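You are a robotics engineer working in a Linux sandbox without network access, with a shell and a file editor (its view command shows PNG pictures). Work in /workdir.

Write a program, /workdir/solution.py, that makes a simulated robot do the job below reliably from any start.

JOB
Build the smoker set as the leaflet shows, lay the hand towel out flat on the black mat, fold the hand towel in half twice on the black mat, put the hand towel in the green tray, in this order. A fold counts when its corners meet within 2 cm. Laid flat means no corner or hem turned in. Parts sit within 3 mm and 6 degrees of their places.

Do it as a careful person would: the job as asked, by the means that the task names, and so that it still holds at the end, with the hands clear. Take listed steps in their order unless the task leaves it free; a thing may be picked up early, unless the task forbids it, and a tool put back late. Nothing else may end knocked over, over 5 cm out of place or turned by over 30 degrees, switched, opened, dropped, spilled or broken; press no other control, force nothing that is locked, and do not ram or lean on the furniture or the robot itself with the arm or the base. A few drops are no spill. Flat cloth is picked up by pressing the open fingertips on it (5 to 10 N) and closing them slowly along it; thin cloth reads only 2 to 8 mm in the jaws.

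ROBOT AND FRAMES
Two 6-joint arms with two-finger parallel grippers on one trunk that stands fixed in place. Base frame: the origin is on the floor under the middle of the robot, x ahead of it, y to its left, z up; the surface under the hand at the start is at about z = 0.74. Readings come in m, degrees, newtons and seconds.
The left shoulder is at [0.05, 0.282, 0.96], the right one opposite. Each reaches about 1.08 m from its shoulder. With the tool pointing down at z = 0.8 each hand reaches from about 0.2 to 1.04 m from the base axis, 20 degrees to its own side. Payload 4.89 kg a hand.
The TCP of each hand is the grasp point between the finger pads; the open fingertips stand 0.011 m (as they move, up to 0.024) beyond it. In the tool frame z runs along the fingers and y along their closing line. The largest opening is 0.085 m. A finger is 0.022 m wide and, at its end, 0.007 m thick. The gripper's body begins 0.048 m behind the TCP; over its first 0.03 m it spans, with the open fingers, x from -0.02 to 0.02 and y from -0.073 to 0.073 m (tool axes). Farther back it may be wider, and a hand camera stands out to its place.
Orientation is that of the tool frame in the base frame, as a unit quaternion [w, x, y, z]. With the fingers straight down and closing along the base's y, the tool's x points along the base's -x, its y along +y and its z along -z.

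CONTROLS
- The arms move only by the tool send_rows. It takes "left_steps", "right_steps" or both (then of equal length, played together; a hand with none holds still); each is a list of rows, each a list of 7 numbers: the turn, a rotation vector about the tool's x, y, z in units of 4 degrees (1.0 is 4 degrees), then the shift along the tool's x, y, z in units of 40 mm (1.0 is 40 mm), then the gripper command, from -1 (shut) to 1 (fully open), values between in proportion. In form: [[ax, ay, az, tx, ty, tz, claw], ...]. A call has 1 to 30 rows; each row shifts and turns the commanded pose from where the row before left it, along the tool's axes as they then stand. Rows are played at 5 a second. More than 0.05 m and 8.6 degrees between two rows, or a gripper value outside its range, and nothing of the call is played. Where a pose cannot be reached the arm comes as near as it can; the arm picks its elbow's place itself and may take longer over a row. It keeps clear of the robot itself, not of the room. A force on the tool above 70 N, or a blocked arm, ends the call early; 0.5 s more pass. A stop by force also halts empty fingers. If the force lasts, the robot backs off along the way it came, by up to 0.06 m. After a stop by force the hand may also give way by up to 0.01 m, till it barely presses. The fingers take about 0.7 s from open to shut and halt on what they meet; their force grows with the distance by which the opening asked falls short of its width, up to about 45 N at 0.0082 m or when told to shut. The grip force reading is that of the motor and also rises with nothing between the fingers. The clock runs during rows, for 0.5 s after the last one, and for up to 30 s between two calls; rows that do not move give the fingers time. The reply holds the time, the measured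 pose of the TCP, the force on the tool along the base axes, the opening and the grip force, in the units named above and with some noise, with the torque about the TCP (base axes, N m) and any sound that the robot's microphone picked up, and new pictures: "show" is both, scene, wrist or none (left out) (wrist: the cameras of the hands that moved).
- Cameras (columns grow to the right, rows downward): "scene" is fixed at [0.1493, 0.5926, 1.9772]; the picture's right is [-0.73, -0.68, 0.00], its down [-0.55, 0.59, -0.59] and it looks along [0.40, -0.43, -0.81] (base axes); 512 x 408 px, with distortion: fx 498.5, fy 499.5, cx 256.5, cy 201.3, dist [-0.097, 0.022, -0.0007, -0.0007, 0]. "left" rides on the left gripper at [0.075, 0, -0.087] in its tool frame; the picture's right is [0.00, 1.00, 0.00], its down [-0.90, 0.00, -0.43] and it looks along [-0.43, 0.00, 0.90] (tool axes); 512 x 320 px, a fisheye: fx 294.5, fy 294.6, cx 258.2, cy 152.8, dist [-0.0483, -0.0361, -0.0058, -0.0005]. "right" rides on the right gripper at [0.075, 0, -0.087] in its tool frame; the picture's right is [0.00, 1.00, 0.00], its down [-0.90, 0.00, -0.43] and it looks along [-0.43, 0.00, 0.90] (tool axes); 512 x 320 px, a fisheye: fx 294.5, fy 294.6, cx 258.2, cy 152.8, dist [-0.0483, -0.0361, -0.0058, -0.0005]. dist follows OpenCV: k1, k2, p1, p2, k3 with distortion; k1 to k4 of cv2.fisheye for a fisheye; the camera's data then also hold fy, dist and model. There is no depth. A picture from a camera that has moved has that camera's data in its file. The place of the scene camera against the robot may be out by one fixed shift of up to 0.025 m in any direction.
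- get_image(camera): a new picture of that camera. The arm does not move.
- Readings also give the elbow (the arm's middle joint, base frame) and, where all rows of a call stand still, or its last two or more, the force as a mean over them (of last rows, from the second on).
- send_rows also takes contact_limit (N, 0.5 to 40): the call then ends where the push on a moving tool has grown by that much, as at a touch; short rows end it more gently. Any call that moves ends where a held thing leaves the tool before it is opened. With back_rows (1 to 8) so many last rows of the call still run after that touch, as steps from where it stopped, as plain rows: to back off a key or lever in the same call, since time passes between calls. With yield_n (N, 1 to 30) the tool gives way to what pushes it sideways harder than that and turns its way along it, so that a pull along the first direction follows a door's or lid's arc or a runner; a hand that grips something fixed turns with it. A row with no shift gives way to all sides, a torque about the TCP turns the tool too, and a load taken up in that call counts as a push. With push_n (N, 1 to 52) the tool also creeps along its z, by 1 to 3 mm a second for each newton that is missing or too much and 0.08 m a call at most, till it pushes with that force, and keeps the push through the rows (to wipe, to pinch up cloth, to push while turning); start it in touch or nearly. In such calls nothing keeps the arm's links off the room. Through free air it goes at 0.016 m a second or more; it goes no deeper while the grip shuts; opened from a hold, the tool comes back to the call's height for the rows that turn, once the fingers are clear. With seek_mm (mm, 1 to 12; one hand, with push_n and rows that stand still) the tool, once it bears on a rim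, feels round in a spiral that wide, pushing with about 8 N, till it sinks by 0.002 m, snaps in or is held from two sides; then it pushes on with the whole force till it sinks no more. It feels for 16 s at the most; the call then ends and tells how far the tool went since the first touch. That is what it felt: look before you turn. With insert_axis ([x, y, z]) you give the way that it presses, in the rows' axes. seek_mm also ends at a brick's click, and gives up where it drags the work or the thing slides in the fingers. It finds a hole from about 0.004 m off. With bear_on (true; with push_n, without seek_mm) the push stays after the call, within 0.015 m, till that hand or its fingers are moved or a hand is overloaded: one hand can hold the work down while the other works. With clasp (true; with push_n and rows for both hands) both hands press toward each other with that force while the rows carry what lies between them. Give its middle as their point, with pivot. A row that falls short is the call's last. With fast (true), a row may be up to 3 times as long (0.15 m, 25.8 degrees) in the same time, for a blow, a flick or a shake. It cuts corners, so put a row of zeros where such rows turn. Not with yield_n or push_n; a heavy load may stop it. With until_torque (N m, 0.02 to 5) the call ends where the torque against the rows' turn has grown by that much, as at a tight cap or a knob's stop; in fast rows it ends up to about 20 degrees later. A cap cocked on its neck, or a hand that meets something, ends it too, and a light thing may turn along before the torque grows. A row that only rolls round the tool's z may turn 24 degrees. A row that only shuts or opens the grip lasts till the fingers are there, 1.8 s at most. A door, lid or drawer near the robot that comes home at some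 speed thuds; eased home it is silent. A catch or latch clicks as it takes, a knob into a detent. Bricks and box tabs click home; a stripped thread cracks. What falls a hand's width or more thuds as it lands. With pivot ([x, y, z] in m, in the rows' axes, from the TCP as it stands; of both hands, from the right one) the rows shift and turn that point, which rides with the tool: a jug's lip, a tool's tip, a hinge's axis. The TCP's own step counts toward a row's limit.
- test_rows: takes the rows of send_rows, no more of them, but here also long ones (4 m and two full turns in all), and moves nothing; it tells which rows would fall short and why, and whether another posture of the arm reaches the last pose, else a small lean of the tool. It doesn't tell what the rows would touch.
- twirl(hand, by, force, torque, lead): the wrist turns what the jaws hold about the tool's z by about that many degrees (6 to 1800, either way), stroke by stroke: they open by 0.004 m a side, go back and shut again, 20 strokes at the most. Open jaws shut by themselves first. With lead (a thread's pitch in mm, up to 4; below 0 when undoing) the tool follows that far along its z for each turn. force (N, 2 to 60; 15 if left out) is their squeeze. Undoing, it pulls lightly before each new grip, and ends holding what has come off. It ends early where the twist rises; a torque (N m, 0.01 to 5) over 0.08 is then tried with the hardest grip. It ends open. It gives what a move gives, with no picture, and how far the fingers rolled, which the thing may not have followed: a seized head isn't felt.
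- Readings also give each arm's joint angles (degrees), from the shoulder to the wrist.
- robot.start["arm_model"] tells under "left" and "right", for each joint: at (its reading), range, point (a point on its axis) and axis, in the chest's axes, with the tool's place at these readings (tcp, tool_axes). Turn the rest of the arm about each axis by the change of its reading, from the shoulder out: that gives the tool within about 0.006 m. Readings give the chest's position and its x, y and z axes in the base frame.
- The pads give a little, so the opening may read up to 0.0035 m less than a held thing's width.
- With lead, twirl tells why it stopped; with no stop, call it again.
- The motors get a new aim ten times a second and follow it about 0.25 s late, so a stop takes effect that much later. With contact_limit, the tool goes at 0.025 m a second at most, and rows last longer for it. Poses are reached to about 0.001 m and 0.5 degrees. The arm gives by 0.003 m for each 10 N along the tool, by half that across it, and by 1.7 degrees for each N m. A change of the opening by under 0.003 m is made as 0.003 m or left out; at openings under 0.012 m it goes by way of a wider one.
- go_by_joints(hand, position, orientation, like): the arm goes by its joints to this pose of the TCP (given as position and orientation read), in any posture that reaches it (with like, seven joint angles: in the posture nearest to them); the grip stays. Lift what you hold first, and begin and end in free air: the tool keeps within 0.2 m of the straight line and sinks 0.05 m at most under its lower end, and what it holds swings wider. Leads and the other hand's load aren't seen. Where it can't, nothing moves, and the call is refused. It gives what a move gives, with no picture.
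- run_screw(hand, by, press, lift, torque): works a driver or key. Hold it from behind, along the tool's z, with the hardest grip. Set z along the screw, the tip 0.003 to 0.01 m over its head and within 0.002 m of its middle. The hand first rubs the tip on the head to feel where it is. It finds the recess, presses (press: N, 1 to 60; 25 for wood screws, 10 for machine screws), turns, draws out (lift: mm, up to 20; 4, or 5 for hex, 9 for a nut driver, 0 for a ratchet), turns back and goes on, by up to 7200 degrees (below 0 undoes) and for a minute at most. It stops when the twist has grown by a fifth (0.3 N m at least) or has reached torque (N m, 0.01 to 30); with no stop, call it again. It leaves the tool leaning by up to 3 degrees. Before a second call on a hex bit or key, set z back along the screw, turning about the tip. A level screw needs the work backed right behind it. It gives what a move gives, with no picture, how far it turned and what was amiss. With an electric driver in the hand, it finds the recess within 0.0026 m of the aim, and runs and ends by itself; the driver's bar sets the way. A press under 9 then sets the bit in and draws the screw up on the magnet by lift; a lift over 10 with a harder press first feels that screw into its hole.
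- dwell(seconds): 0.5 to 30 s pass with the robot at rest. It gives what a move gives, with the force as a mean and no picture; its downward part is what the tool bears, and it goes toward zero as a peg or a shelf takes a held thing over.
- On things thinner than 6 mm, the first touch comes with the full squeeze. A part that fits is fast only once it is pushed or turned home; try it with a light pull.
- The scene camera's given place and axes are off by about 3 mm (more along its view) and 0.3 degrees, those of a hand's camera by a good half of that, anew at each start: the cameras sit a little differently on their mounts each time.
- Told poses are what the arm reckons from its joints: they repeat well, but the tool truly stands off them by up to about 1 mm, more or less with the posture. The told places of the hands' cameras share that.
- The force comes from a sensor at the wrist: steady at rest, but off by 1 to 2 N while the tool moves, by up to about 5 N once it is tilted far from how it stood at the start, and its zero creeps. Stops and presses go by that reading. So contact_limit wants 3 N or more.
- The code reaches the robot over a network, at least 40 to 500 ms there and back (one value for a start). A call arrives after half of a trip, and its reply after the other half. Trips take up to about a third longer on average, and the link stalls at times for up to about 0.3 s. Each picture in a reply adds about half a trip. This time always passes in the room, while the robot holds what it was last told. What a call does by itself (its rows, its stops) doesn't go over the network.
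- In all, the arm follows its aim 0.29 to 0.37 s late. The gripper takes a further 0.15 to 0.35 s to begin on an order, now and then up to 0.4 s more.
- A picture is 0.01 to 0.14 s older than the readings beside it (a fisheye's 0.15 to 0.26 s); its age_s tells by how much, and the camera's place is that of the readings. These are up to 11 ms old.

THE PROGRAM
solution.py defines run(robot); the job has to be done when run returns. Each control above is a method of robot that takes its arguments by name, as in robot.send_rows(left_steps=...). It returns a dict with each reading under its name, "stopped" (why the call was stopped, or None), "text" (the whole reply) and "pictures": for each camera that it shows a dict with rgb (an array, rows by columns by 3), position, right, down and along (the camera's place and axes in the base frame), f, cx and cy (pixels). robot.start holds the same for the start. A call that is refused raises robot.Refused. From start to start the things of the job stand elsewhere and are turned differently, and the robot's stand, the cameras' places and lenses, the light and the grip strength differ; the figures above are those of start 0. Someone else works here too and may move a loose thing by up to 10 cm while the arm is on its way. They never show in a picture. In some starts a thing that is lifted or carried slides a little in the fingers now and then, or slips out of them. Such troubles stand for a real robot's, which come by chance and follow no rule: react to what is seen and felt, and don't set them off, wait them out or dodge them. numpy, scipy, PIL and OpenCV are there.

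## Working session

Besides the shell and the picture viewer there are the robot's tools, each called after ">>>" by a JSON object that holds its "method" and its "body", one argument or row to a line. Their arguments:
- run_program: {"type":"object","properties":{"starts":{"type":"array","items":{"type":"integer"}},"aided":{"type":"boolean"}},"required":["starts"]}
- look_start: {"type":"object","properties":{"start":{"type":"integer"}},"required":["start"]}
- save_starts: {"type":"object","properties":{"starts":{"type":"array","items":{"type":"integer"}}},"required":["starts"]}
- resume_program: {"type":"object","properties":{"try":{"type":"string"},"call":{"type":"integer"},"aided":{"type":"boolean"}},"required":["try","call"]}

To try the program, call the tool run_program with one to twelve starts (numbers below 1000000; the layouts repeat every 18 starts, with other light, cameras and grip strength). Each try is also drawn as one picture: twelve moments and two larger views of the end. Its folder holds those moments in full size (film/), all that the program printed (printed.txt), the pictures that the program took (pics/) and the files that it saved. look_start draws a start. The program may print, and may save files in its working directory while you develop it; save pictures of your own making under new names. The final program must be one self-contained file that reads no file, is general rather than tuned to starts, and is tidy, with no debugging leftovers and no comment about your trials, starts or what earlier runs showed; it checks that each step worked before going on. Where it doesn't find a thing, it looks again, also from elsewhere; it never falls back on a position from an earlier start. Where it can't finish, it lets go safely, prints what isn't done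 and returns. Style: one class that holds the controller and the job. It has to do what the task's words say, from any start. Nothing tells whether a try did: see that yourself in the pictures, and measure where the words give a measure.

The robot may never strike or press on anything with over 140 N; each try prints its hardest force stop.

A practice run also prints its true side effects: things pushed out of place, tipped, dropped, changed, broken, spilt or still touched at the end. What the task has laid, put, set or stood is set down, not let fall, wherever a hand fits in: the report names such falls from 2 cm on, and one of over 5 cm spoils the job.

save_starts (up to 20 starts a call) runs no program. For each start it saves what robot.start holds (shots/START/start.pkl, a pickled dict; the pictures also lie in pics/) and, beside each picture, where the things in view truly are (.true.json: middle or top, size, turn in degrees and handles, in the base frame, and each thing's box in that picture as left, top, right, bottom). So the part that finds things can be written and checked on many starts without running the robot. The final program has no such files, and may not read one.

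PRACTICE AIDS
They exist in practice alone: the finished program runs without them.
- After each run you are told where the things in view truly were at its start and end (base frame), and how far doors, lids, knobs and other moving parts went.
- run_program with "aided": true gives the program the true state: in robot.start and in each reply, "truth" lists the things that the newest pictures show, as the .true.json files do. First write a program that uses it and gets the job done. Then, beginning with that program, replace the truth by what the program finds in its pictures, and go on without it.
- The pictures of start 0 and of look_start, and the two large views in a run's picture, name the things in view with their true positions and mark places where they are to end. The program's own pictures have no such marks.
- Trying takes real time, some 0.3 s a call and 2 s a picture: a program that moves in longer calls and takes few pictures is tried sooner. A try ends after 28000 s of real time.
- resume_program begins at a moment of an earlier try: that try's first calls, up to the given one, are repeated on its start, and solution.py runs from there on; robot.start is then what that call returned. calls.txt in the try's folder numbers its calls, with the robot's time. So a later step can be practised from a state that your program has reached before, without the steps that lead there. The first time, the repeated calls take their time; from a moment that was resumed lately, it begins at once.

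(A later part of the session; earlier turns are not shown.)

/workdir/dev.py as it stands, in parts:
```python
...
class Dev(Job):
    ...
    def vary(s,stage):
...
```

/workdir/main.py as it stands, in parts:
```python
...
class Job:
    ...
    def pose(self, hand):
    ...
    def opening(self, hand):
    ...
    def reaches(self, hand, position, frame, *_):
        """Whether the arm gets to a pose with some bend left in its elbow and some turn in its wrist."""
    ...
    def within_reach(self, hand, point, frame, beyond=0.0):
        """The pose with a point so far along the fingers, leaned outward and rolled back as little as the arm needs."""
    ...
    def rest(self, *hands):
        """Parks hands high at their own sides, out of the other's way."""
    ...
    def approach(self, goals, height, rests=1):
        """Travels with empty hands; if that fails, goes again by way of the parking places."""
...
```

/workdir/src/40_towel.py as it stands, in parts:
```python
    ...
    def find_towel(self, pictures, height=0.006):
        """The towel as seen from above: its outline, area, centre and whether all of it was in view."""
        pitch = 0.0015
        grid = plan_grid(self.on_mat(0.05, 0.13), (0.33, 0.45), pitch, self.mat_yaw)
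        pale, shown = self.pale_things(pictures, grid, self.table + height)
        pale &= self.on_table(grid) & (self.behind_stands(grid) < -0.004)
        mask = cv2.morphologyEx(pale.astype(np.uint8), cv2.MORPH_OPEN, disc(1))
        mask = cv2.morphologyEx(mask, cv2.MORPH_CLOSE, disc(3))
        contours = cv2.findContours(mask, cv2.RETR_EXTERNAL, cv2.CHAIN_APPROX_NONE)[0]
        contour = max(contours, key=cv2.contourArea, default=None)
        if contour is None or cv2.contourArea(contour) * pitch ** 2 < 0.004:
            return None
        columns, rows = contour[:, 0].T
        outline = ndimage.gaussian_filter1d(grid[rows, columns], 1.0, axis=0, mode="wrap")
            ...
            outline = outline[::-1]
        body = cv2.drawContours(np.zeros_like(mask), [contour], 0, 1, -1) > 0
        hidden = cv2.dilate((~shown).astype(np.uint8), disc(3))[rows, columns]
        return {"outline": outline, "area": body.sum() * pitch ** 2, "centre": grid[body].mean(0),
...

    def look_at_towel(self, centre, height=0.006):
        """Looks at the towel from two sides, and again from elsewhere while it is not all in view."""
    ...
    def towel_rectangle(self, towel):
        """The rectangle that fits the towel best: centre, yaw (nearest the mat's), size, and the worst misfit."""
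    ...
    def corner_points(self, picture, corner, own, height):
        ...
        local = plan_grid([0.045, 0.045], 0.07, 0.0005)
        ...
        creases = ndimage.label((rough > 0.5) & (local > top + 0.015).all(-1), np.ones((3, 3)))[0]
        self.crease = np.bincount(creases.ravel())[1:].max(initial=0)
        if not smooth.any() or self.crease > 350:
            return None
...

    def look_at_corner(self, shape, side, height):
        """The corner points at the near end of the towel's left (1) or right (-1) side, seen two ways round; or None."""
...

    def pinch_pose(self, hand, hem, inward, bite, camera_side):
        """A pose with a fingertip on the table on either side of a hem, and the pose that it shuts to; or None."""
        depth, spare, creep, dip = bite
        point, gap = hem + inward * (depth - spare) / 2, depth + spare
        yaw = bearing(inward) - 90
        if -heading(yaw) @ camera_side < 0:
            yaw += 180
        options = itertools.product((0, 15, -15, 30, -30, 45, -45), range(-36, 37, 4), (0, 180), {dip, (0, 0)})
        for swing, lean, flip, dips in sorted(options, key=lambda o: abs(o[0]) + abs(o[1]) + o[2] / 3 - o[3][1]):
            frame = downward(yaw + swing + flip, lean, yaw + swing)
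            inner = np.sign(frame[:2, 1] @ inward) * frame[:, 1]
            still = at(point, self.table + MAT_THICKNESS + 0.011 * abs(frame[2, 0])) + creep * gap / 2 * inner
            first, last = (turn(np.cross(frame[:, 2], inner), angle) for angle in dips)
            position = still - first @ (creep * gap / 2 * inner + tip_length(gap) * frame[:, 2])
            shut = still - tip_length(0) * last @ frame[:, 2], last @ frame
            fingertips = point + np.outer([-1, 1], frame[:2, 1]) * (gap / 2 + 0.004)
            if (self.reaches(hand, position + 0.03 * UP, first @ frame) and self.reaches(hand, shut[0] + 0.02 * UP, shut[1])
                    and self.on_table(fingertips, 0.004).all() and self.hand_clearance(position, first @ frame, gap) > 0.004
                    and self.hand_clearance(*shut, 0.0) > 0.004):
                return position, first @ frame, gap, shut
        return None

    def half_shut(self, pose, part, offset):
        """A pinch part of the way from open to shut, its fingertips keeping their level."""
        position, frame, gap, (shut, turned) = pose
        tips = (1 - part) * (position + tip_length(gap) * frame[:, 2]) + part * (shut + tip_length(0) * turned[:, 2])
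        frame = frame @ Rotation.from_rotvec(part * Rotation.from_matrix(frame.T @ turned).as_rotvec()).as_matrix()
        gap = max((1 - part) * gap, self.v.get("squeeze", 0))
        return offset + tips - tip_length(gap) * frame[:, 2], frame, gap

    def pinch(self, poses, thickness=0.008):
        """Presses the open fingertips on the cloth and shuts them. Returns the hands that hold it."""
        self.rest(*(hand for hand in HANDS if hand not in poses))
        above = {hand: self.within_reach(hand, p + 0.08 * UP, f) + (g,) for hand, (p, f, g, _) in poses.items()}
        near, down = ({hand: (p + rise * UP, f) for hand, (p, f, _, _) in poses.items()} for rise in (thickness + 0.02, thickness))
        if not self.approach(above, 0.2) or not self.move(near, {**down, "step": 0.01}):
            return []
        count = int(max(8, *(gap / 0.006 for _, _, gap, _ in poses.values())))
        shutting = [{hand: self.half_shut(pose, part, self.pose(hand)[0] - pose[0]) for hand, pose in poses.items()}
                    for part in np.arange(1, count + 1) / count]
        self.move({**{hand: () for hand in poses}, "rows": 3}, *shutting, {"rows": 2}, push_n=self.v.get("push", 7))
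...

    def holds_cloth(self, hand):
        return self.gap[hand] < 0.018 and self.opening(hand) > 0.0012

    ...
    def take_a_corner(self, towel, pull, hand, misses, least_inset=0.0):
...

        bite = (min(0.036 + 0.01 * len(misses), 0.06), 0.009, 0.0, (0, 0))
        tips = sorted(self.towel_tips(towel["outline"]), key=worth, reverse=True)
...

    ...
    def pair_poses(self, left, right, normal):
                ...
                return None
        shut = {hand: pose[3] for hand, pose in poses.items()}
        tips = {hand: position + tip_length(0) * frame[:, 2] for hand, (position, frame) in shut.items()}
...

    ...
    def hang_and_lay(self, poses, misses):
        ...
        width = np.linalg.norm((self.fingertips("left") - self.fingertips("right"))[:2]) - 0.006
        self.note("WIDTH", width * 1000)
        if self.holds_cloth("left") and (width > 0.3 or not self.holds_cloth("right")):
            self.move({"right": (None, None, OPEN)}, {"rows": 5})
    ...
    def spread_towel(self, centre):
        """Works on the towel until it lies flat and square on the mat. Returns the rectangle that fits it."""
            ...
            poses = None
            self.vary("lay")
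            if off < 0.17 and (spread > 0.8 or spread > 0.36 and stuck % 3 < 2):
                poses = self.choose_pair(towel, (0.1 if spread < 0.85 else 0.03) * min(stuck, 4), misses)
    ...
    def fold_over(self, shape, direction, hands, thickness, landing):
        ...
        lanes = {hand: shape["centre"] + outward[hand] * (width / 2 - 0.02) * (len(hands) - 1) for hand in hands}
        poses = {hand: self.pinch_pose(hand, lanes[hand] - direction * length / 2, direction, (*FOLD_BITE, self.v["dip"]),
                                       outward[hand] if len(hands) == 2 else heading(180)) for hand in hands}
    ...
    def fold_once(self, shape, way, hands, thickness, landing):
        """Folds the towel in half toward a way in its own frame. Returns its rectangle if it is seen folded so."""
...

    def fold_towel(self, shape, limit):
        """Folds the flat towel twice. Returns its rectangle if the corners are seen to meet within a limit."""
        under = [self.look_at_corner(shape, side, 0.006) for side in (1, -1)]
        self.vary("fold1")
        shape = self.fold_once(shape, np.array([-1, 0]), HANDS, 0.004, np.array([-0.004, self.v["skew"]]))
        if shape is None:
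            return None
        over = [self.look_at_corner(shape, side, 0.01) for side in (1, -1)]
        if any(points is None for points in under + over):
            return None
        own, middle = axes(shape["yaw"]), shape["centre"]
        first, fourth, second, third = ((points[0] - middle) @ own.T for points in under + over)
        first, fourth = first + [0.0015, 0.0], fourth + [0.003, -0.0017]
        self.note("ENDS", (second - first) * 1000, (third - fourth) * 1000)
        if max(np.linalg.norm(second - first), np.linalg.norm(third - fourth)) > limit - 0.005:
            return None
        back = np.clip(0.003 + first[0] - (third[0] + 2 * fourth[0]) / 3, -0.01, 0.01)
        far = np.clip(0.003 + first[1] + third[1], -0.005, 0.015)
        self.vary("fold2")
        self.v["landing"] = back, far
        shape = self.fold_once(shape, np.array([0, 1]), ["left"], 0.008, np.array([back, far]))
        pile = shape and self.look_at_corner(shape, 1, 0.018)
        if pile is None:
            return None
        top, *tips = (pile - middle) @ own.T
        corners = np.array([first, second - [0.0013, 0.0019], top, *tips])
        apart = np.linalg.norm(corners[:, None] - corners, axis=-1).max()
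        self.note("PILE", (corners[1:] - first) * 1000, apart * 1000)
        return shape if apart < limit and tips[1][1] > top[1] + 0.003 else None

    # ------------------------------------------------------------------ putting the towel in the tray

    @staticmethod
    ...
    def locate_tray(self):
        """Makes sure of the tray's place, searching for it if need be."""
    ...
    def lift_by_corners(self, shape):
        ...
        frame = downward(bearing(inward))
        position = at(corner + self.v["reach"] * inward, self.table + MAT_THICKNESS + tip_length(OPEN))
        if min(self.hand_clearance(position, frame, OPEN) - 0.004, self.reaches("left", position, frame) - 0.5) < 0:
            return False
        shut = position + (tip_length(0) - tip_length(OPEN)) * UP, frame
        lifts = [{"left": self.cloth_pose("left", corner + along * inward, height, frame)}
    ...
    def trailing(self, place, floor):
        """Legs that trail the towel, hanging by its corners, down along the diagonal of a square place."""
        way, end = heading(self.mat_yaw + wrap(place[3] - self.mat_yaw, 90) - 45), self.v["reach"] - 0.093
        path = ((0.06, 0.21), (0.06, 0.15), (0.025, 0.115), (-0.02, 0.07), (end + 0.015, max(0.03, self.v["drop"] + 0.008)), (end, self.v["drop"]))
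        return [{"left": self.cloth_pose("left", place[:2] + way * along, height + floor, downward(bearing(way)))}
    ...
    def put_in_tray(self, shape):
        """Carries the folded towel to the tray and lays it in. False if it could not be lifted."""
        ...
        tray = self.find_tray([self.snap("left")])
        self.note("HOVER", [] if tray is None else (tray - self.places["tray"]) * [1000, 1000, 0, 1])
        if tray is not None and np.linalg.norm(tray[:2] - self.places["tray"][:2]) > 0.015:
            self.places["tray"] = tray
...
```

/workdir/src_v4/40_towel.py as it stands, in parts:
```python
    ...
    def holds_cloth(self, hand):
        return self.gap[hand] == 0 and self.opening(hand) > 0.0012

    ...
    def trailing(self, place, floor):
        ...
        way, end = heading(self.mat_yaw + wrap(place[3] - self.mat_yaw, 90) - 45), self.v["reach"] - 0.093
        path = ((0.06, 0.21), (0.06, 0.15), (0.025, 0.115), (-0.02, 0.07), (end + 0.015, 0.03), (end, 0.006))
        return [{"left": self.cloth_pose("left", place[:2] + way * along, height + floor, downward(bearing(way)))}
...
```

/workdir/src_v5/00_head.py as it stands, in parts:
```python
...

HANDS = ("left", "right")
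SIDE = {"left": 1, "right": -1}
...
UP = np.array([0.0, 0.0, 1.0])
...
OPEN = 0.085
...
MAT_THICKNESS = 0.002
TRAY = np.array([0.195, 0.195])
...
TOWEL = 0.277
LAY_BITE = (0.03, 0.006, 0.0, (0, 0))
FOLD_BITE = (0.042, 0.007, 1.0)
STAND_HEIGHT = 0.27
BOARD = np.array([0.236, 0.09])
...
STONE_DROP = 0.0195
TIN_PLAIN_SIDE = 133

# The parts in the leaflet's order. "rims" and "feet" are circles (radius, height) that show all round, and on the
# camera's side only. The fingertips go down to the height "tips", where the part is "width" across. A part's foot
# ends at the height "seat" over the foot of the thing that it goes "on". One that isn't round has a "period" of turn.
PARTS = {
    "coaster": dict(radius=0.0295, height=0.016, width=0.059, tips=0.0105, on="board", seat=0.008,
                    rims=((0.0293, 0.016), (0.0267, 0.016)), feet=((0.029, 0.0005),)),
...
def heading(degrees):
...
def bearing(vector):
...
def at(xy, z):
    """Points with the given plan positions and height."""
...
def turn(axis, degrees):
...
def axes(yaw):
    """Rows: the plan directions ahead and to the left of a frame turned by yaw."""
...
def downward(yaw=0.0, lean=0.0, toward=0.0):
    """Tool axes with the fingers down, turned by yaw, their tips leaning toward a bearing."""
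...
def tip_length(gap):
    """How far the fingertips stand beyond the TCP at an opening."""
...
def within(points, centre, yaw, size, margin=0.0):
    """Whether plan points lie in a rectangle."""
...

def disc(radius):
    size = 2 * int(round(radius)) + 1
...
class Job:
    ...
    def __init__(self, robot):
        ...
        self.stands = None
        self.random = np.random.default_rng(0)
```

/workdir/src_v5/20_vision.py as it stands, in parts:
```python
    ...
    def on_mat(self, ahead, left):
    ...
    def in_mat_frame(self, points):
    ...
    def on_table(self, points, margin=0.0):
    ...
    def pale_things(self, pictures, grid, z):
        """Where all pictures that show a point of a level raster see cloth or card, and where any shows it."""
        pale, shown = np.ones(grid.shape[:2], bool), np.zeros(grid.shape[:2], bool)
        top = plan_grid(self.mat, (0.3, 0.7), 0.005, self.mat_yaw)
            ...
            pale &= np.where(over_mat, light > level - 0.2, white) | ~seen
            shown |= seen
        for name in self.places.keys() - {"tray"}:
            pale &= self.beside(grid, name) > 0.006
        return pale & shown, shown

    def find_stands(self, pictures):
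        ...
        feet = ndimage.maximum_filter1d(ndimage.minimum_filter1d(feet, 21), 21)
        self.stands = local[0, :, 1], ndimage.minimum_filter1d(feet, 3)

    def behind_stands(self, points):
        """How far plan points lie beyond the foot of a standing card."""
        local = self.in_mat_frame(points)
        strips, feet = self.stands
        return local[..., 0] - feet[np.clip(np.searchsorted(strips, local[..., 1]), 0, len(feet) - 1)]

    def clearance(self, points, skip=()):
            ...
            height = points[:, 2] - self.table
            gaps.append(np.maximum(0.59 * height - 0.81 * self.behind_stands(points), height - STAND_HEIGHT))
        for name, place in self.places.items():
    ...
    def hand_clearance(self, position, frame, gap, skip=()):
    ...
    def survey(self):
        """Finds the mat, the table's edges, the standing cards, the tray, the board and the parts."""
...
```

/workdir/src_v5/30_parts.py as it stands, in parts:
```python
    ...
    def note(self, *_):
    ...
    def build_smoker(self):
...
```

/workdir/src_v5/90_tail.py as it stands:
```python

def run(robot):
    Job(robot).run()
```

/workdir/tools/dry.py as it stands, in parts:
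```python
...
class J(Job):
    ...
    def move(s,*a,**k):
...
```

```bash
cd /workdir; python3 - <<'E'
import re
def sub(f,a,b,n=1):
    s=open(f).read(); assert s.count(a)>=1,(f,a); assert n==0 or s.count(a)==n,(f,a,s.count(a)); open(f,'w').write(s.replace(a,b))
H,V,P,T='src/00_head.py','src/20_vision.py','src/30_parts.py','src/40_towel.py'
sub(H,'''LAY_BITE = (0.03, 0.006, 0.0, (0, 0))
FOLD_BITE = (0.042, 0.007, 1.0)
''','''TOWEL_TRIES = 12
CORNER_GRIP = 0.025
''')
sub(H,'''TIN_PLAIN_SIDE = 133
''','''TIN_PLAIN_SIDE = 133

# A bite on a hem: how far the inner fingertip stands on the cloth, how far the outer one stands off it, how much of
# the closing is left to the outer one, and by how many degrees the hand leans so that the outer one scrapes the mat.
LAY_BITE = (0.03, 0.006, 0.0, 0)
FOLD_BITE = (0.042, 0.007, 1.0, 5)
''')
sub(H,'''def disc(radius):''','''def span_of(points):
    """The greatest distance between any two of some points."""
    points = np.asarray(points)
    return np.linalg.norm(points[:, None] - points, axis=-1).max()


def disc(radius):''')
# pinch with a single dip angle
s=open(T).read()
a=s.index('    def pinch_pose('); b=s.index('    def holds_cloth(')
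s=s[:a]+'''    def pinch_pose(self, hand, hem, inward, bite, camera_side):
        """A pose with a fingertip on the table on either side of a hem, and the position that it shuts to; or None."""
        depth, spare, creep, dip = bite
        point, gap = hem + inward * (depth - spare) / 2, depth + spare
        yaw = bearing(inward) - 90
        if -heading(yaw) @ camera_side < 0:
            yaw += 180
        options = itertools.product((0, 15, -15, 30, -30, 45, -45), range(-36, 37, 4), (0, 180), {dip, 0})
        for swing, lean, flip, dipped in sorted(options, key=lambda o: abs(o[0]) + abs(o[1]) + o[2] / 3 - o[3]):
            frame = downward(yaw + swing + flip, lean, yaw + swing)
            inner = np.sign(frame[:2, 1] @ inward) * frame[:, 1]
            still = at(point, self.table + MAT_THICKNESS + 0.011 * abs(frame[2, 0])) + creep * gap / 2 * inner
            fingertips = point + np.outer([-1, 1], frame[:2, 1]) * (gap / 2 + 0.004)
            dipping = turn(np.cross(frame[:, 2], inner), dipped)
            frame, inner = dipping @ frame, dipping @ inner
            position = still - creep * gap / 2 * inner - tip_length(gap) * frame[:, 2]
            shut = still - tip_length(0) * frame[:, 2]
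            if (self.reaches(hand, position + 0.03 * UP, frame) and self.reaches(hand, shut + 0.02 * UP, frame)
                    and self.on_table(fingertips, 0.004).all() and self.hand_clearance(position, frame, gap) > 0.004
                    and self.hand_clearance(shut, frame, 0.0) > 0.004):
                return position, frame, gap, shut
        return None

    @staticmethod
    def half_shut(pose, part, offset):
        """A pinch part of the way from open to shut, its fingertips keeping their level."""
        position, frame, gap, shut = pose
        length = (1 - part) * tip_length(gap) + part * tip_length(0) - tip_length((1 - part) * gap)
        return offset + (1 - part) * position + part * shut + length * frame[:, 2], frame, (1 - part) * gap

    def pinch(self, poses, thickness=0.008):
        """Presses the open fingertips on the cloth and shuts them. Returns the hands that hold it."""
        self.rest(*(hand for hand in HANDS if hand not in poses))
        above = {hand: self.within_reach(hand, p + 0.08 * UP, f) + (g,) for hand, (p, f, g, _) in poses.items()}
        near, down = ({hand: (p + rise * UP, f) for hand, (p, f, _, _) in poses.items()} for rise in (thickness + 0.02, thickness))
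        if not self.approach(above, 0.2) or not self.move(near, {**down, "step": 0.01}):
            return []
        count = int(max(8, *(gap / 0.006 for _, _, gap, _ in poses.values())))
        shutting = [{hand: self.half_shut(pose, part, self.pose(hand)[0] - pose[0]) for hand, pose in poses.items()}
                    for part in np.arange(1, count + 1) / count]
        self.move({**{hand: () for hand in poses}, "rows": 3}, *shutting, {"rows": 2}, push_n=7)
        self.move({**{hand: (self.pose(hand)[0] + 0.015 * UP,) for hand in poses}, "step": 0.008})
        return [hand for hand in poses if self.holds_cloth(hand)]

'''+s[b:]
open(T,'w').write(s)
sub(T,'self.gap[hand] < 0.018 and','self.gap[hand] == 0 and')
sub(T,'0.009, 0.0, (0, 0))','0.009, 0.0, 0)')
sub(T,'shut = {hand: pose[3] for hand, pose in poses.items()}','shut = {hand: (pose[3], pose[1]) for hand, pose in poses.items()}')
sub(T,'''            self.vary("lay")\n''','')
sub(T,'''        self.note("WIDTH", width * 1000)\n''','')
sub(T,'(*FOLD_BITE, self.v["dip"])','FOLD_BITE')
sub(T,'''        self.crease = np.bincount(creases.ravel())[1:].max(initial=0)
        if not smooth.any() or self.crease > 350:''','''        if not smooth.any() or np.bincount(creases.ravel())[1:].max(initial=0) > 350:''')
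# the blob that both pictures agree on
sub(T,'''        contour = max(contours, key=cv2.contourArea, default=None)
        if contour is None or cv2.contourArea(contour) * pitch ** 2 < 0.004:
            return None
''','''        blobs = [(contour, cv2.drawContours(np.zeros_like(mask), [contour], 0, 1, -1) > 0)
                 for contour in contours if cv2.contourArea(contour) * pitch ** 2 > 0.004]
        if not blobs:
            return None
        contour, body = max(blobs, key=lambda blob: (shown[blob[1]] ** 3).sum())
''')
sub(T,'''        body = cv2.drawContours(np.zeros_like(mask), [contour], 0, 1, -1) > 0
        hidden = cv2.dilate((~shown).astype(np.uint8), disc(3))[rows, columns]''','''        hidden = cv2.dilate((shown == 0).astype(np.uint8), disc(3))[rows, columns]''')
sub(V,'''see cloth or card, and where any shows it."""
        pale, shown = np.ones(grid.shape[:2], bool), np.zeros(grid.shape[:2], bool)''','''see cloth or card, and how many show it."""
        pale, shown = np.ones(grid.shape[:2], bool), np.zeros(grid.shape[:2], int)''')
sub(V,'shown |= seen','shown += seen')
sub(V,'return pale & shown, shown','return pale & (shown > 0), shown')
sub(V,'''        self.stands = local[0, :, 1], ndimage.minimum_filter1d(feet, 3)

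    def behind_stands(self, points):
        """How far plan points lie beyond the foot of a standing card."""
        local = self.in_mat_frame(points)
        strips, feet = self.stands
''','''        self.stands = local[0, :, 1], feet

    def behind_stands(self, points, wider=1):
        """How far plan points lie beyond the foot of a standing card, taken as some strips wider at either end."""
        local = self.in_mat_frame(points)
        strips, feet = self.stands[0], ndimage.minimum_filter1d(self.stands[1], 2 * wider + 1)
''')
sub(V,'0.81 * self.behind_stands(points)','0.81 * self.behind_stands(points, 4)')
s=open(T).read()
a=s.index('    def fold_towel('); b=s.index('    # ------------------------------------------------------------------ putting')
s=s[:a]+'''    def fold_towel(self, shape, limit):
        """Folds the flat towel twice. Returns its rectangle if the corners are seen to meet within a limit.

        The corners are numbered from the bottom of the pile. The second fold pushes the third one out beyond the
        fourth, so the first fold lays its layer a little the other way.
        """
        under = [self.look_at_corner(shape, side, 0.006) for side in (1, -1)]
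        shape = self.fold_once(shape, np.array([-1, 0]), HANDS, 0.004, np.array([-0.005, 0.005]))
        if shape is None:
            return None
        over = [self.look_at_corner(shape, side, 0.01) for side in (1, -1)]
        if any(points is None for points in under + over):
            return None
        own, middle = axes(shape["yaw"]), shape["centre"]
        first, fourth = ((points[1:].mean(0) - middle) @ own.T + [0.0025, 0] for points in under)
        second, third = ((points[0] - middle) @ own.T - 0.001 for points in over)
        self.note("ENDS", (second - first) * 1000, (third - fourth) * 1000)
        if max(span_of([first, second]), span_of([third, fourth])) > limit - 0.003:
            return None
        ahead = np.clip(0.0014 + 0.53 * (first[0] - (3 * fourth[0] + third[0]) / 4), -0.008, 0.008)
        left = np.clip(0.009 - 0.8 * ahead + first[1] - shape["size"][1] / 2, -0.004, 0.012)
        shape = self.fold_once(shape, np.array([0, 1]), ["left"], 0.008, np.array([ahead, left]))
        pile = shape and self.look_at_corner(shape, 1, 0.018)
        if pile is None:
            return None
        top, near, outer = (pile - middle) @ own.T
        third = np.array([top[0] + third[0] - fourth[0] + 0.003, outer[1]])
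        self.note("PILE", (np.array([second, third, top, near, outer]) - first) * 1000, span_of([first, second, third, top, near, outer]) * 1000)
        layers_show = top[1] + 0.003 < outer[1] < first[1] + limit - 0.003
        return shape if layers_show and span_of([first, second, third, top, near, outer]) < limit else None

'''+s[b:]
open(T,'w').write(s)
sub(T,'corner + self.v["reach"] * inward','corner + CORNER_GRIP * inward')
sub(T,'shut = position + (tip_length(0) - tip_length(OPEN)) * UP, frame','shut = position + (tip_length(0) - tip_length(OPEN)) * UP')
sub(T,'self.v["reach"] - 0.093','CORNER_GRIP - 0.093')
sub(T,'(end + 0.015, max(0.03, self.v["drop"] + 0.008)), (end, self.v["drop"]))','(end + 0.015, 0.03), (end, 0.006))')
sub(T,'''        self.note("HOVER", [] if tray is None else (tray - self.places["tray"]) * [1000, 1000, 0, 1])\n''','')
s=open(T).read().rstrip('\n')+'''

    def lies_folded_in_tray(self, limit):
        """Whether the towel is seen inside the tray, a quarter of its size, its corners within a limit."""
        tray = self.places["tray"]
        towel = self.look_at_towel(tray[:2], 0.016)
        shape = self.towel_rectangle(towel)
        if not within(towel["outline"], tray[:2], tray[3], TRAY).all() or np.abs(shape["size"] - 0.136).max() > 0.014:
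            return False
        pile = self.look_at_corner(shape, 1, 0.018)
        self.note("INTRAY", [] if pile is None else (pile - pile[0]) @ axes(shape["yaw"]).T * 1000, -1 if pile is None else span_of(pile) * 1000)
        return pile is not None and span_of(pile) < limit

    # ------------------------------------------------------------------ the job

    def put_towel_away(self):
        """Lays the towel out, folds it and puts it in the tray; starts over whenever the corners come out apart."""
        centre = self.on_mat(-0.07, 0.3)
        for limit in np.linspace(0.0175, 0.0205, TOWEL_TRIES):
            self.left_to_do = STEPS[1:]
            shape, centre = self.spread_towel(centre), self.mat
            self.left_to_do = STEPS[2:]
            shape = self.fold_towel(shape, limit)
            if shape is None:
                continue
            self.left_to_do = STEPS[3:]
            self.locate_tray()
            if self.put_in_tray(shape):
                centre = self.places["tray"][:2]
                if self.lies_folded_in_tray(limit + 0.001):
                    return
        raise RuntimeError("the towel's corners did not stay within 2 cm of each other")

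    def let_go_safely(self):
        """Lowers whatever the hands hold until it rests, lets it go and parks them."""
        for hand in HANDS:
            if self.gap[hand] == 0:
                self.move({hand: (at(self.pose(hand)[0], self.table + 0.03),)}, step=0.005, contact_limit=4)
                self.move({hand: (None, None, min(self.opening(hand) + 0.015, OPEN))}, {"rows": 6},
                          {hand: (self.pose(hand)[0] + 0.06 * UP,)}, step=0.01)
        if self.mat is not None:
            self.rest(*HANDS)

    def run(self):
        try:
            self.survey()
            self.build_smoker()
            self.put_towel_away()
            print("Done: the smoker set is built and the folded hand towel lies in the green tray.")
        except (RuntimeError, self.robot.Refused) as reason:
            print(f"Not done: {'; '.join(self.left_to_do)}. Stopped because {reason}.")
        finally:
            self.let_go_safely()
'''
open(T,'w').write(s)
sub(H,'''HANDS = ("left", "right")''','''STEPS = ("build the smoker set", "lay the hand towel out flat", "fold it in half twice", "put it folded in the green tray")
HANDS = ("left", "right")''')
sub(H,'''        self.random = np.random.default_rng(0)''','''        self.left_to_do = STEPS
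        self.random = np.random.default_rng(0)''')
E
cat src/90_tail.py | head -2 | cat -A | head -3; ./build.sh; python3 -c "import main"; cat tools/dry.py | head -90
```

```text
$
def run(robot):$
"""kinematic dry run with a fake robot and true places"""
from off import *
import os,time,traceback
os.chdir('/tmp')
class Fake:
    Refused=Exception
    def __init__(s,start): s.start=start; s.st={k:v for k,v in start.items() if k!='pictures'}; s.t=0; s.width=0.004; s.bad={}
    def flag(s,k,v): s.bad[k]=v if k not in s.bad else min(s.bad[k],v)
    def send_rows(s,**k):
        st=dict(s.st); st['stopped']=None; j=s.j; n=len(next(v for a,v in k.items() if 'steps' in a)); P={}
        for h in HANDS:
            w,x,y,z=st[h+'_orientation']; P[h]=[np.array(st[h+'_position']),Rotation.from_quat([x,y,z,w]),st[h+'_finger_gap']]
        for i in range(n):
            for h in HANDS:
                if h+'_steps' in k:
                    r=k[h+'_steps'][i]; p,R,_=P[h]
                    assert np.linalg.norm(r[:3])*4<=8.6 and np.linalg.norm(r[3:6])*0.04<=0.05,r
                    p=p+R.apply(np.array(r[3:6])*0.04); R=R*Rotation.from_rotvec(np.radians(np.array(r[:3])*4)); g=max((r[6]+1)/2*OPEN,s.width if r[6]<-0.999 else 0); P[h]=[p,R,g]
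                    a,b=j.posture(h,p,R.as_matrix())
                    if a>0.812: s.flag((j.stage,h,'reach',[f.name for f in traceback.extract_stack()][-3]),-round(float(a),3))
                    if abs(b)>172: s.flag((j.stage,h,'roll'),-round(abs(b)))
                    if j.stage not in PARTS:
                        c=j.hand_clearance(p,R.as_matrix(),g)
                        if c<0.006: s.flag((j.stage,h,'clear'),round(float(c),3))
            d=j.arms_apart({h:(P[h][0],P[h][1].as_matrix()) for h in HANDS})
            if d<0.036: s.flag((j.stage,'arms'),round(float(d),3))
            if k.get('contact_limit')==3 and np.linalg.norm((P['left'][0]-P['right'][0]))>0.256: st['stopped']='contact'; break
        for h in HANDS:
            x,y,z,w=P[h][1].as_quat(); st[h+'_orientation']=[w,x,y,z]; st[h+'_position']=P[h][0]; st[h+'_finger_gap']=P[h][2]
        s.t+=n*0.2+0.8; s.st=st; return st
class J(Job):
    stage=None
    def snap(s,c): return {'tool':s.pose(c)}
    def measure(s,*a): return True
    def calibrate(s):
        for yaw in(-60,20,100): p=s.close_look(s.top_of('board'),yaw,0.2)
        return True
    def read_tin(s):
        for yaw in(-120,0,120): p=s.close_look(s.places['tin'][:3]+0.022*UP,yaw,0.2,42); print('<%d %.2f>'%(s.yaw_of(p['tool'][1]),p['tool'][0][2]-0.74),end='')
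    def place_part(s,name): s.stage=name; s.robot.width=PARTS[name]['width']; super().place_part(name); s.stage='push'
    def take(s,name,frame): print(name,round(s.yaw_of(frame)),round(np.degrees(frame[2,0])),end=' '); return super().take(name,frame)
    def corner_points(s,p,*a): print('<%d %d %.3f>'%(s.yaw_of(p['tool'][1]),np.degrees(np.arccos(-p['tool'][1][2,2])),p['tool'][0][2]-0.74),end='')
    def find_tray(s,*a): return s.places['tray']
    def move(s,*a,**k):
        t=s.robot.t; r=super().move(*a,**k)
        if t==s.robot.t: print('REFUSED',s.stage,[f.name for f in traceback.extract_stack()][-3:-1],end=' ')
        return r
    def let_go(s,hands,*a):
        if s.stage in('lay','fold1'): print('lean',round(np.degrees(np.arccos(-s.pose('right')[1][2,2]))),end=' ')
        return super().let_go(hands,*a)
    def find_towel(s,*a): return s.fake
def rect(j,c,size,yaw=0):
    o=np.concatenate([np.linspace(a,b,int(np.linalg.norm(b-a)/0.002),endpoint=False) for a,b in zip(*(lambda k:(k,np.roll(k,-1,0)))(np.array([(1,-1),(1,1),(-1,1),(-1,-1)])*size/2))])@axes(yaw)+c
    return dict(outline=o,area=np.prod(size),centre=c,body=plan_grid(c,np.array(size)/2,0.006,yaw).reshape(-1,2),whole=True)
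for s in map(int,sys.argv[1:]):
    j0=job(s); f=Fake(j0.state); j=J(f); f.j=j; T=truth(s); t0=time.time()
    j.mat=np.array(T['black mat']['top'][:2]); j.mat_yaw=0.0; j.table_near=-0.195; j.table_left=0.47
    v=np.arange(-1,0.6,0.004); j.stands=(v,np.where((v>-0.29)&(v<0.14),0.173,9.0))
    for n,m in {**FULL,'tray':'green tray'}.items():
        t=T.get(m) or dict(centre=j.mat+[0.17,0.32],yaw=0); j.places[n]=np.array([*t['centre'][:2],0.74,t['yaw'] if n in('board','stone','tin','tray') else 0.0])
    print('\n==',s,end=' ')
    try:
        (j.build_smoker() if not os.environ.get('NOPARTS') else [j.places.pop(n) for n in FULL]); print('sim',round(f.t),'cpu',round(time.time()-t0)); f.width=0.004
        j.v=dict(dip=(5,15),reach=0.025,drop=0.022)
        heap=rect(j,np.array(T['hand towel']['centre'][:2]),np.array([0.15,0.17]),20)
        j.stage='look'; j.fake=heap; j.look_at_towel(heap['centre'])
        j.stage='drag'; j.drag_towel(heap,[]); j.stage='trail'; j.take_a_corner(heap,np.zeros(2),'left',[]); j.trail_towel()
        j.stage='look'; j.look_at_towel(j.mat)
        j.stage='lay'; flat=rect(j,j.on_mat(-0.01,0),np.array([0.275,0.277])); j.hang_and_lay(j.choose_pair(flat,0,[]),[])
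        j.stage='look'; j.look_at_towel(j.mat)
        j.stage='close0'; [j.look_at_corner(j.towel_rectangle(flat),k,0.006) for k in(1,-1)]; j.stage='fold1'; j.fold_over(j.towel_rectangle(flat),-heading(0),HANDS,0.004,np.array([-0.004,0.007]))
        j.stage='look'; half=rect(j,j.on_mat(-0.08,0),np.array([0.136,0.277])); j.look_at_towel(half['centre'])
        j.stage='fold2'; j.fold_over(j.towel_rectangle(half),heading(90),['left'],0.008,np.array([-0.003,0.007]))
        j.stage='look'; q=rect(j,j.on_mat(-0.08,0.068),np.array([0.136,0.14])); j.look_at_towel(q['centre'])
        j.stage='close'; j.look_at_corner(j.towel_rectangle(q),1,0.018)
        j.stage='tray'; j.locate_tray(); print(j.put_in_tray(j.towel_rectangle(q)),end=' ')
        q=rect(j,j.places['tray'][:2],np.array([0.136,0.14]),j.places['tray'][3])
        j.stage='look'; j.look_at_towel(j.places['tray'][:2]); j.stage='close2'; j.look_at_corner(j.towel_rectangle(q),1,0.018); j.stage='untray';  j.take_a_corner(q,heading(135)/2,'left',[],0.022); j.trail_towel()
    except Exception: print(traceback.format_exc()[-500:])
    print('sim',round(f.t),f.bad)
```

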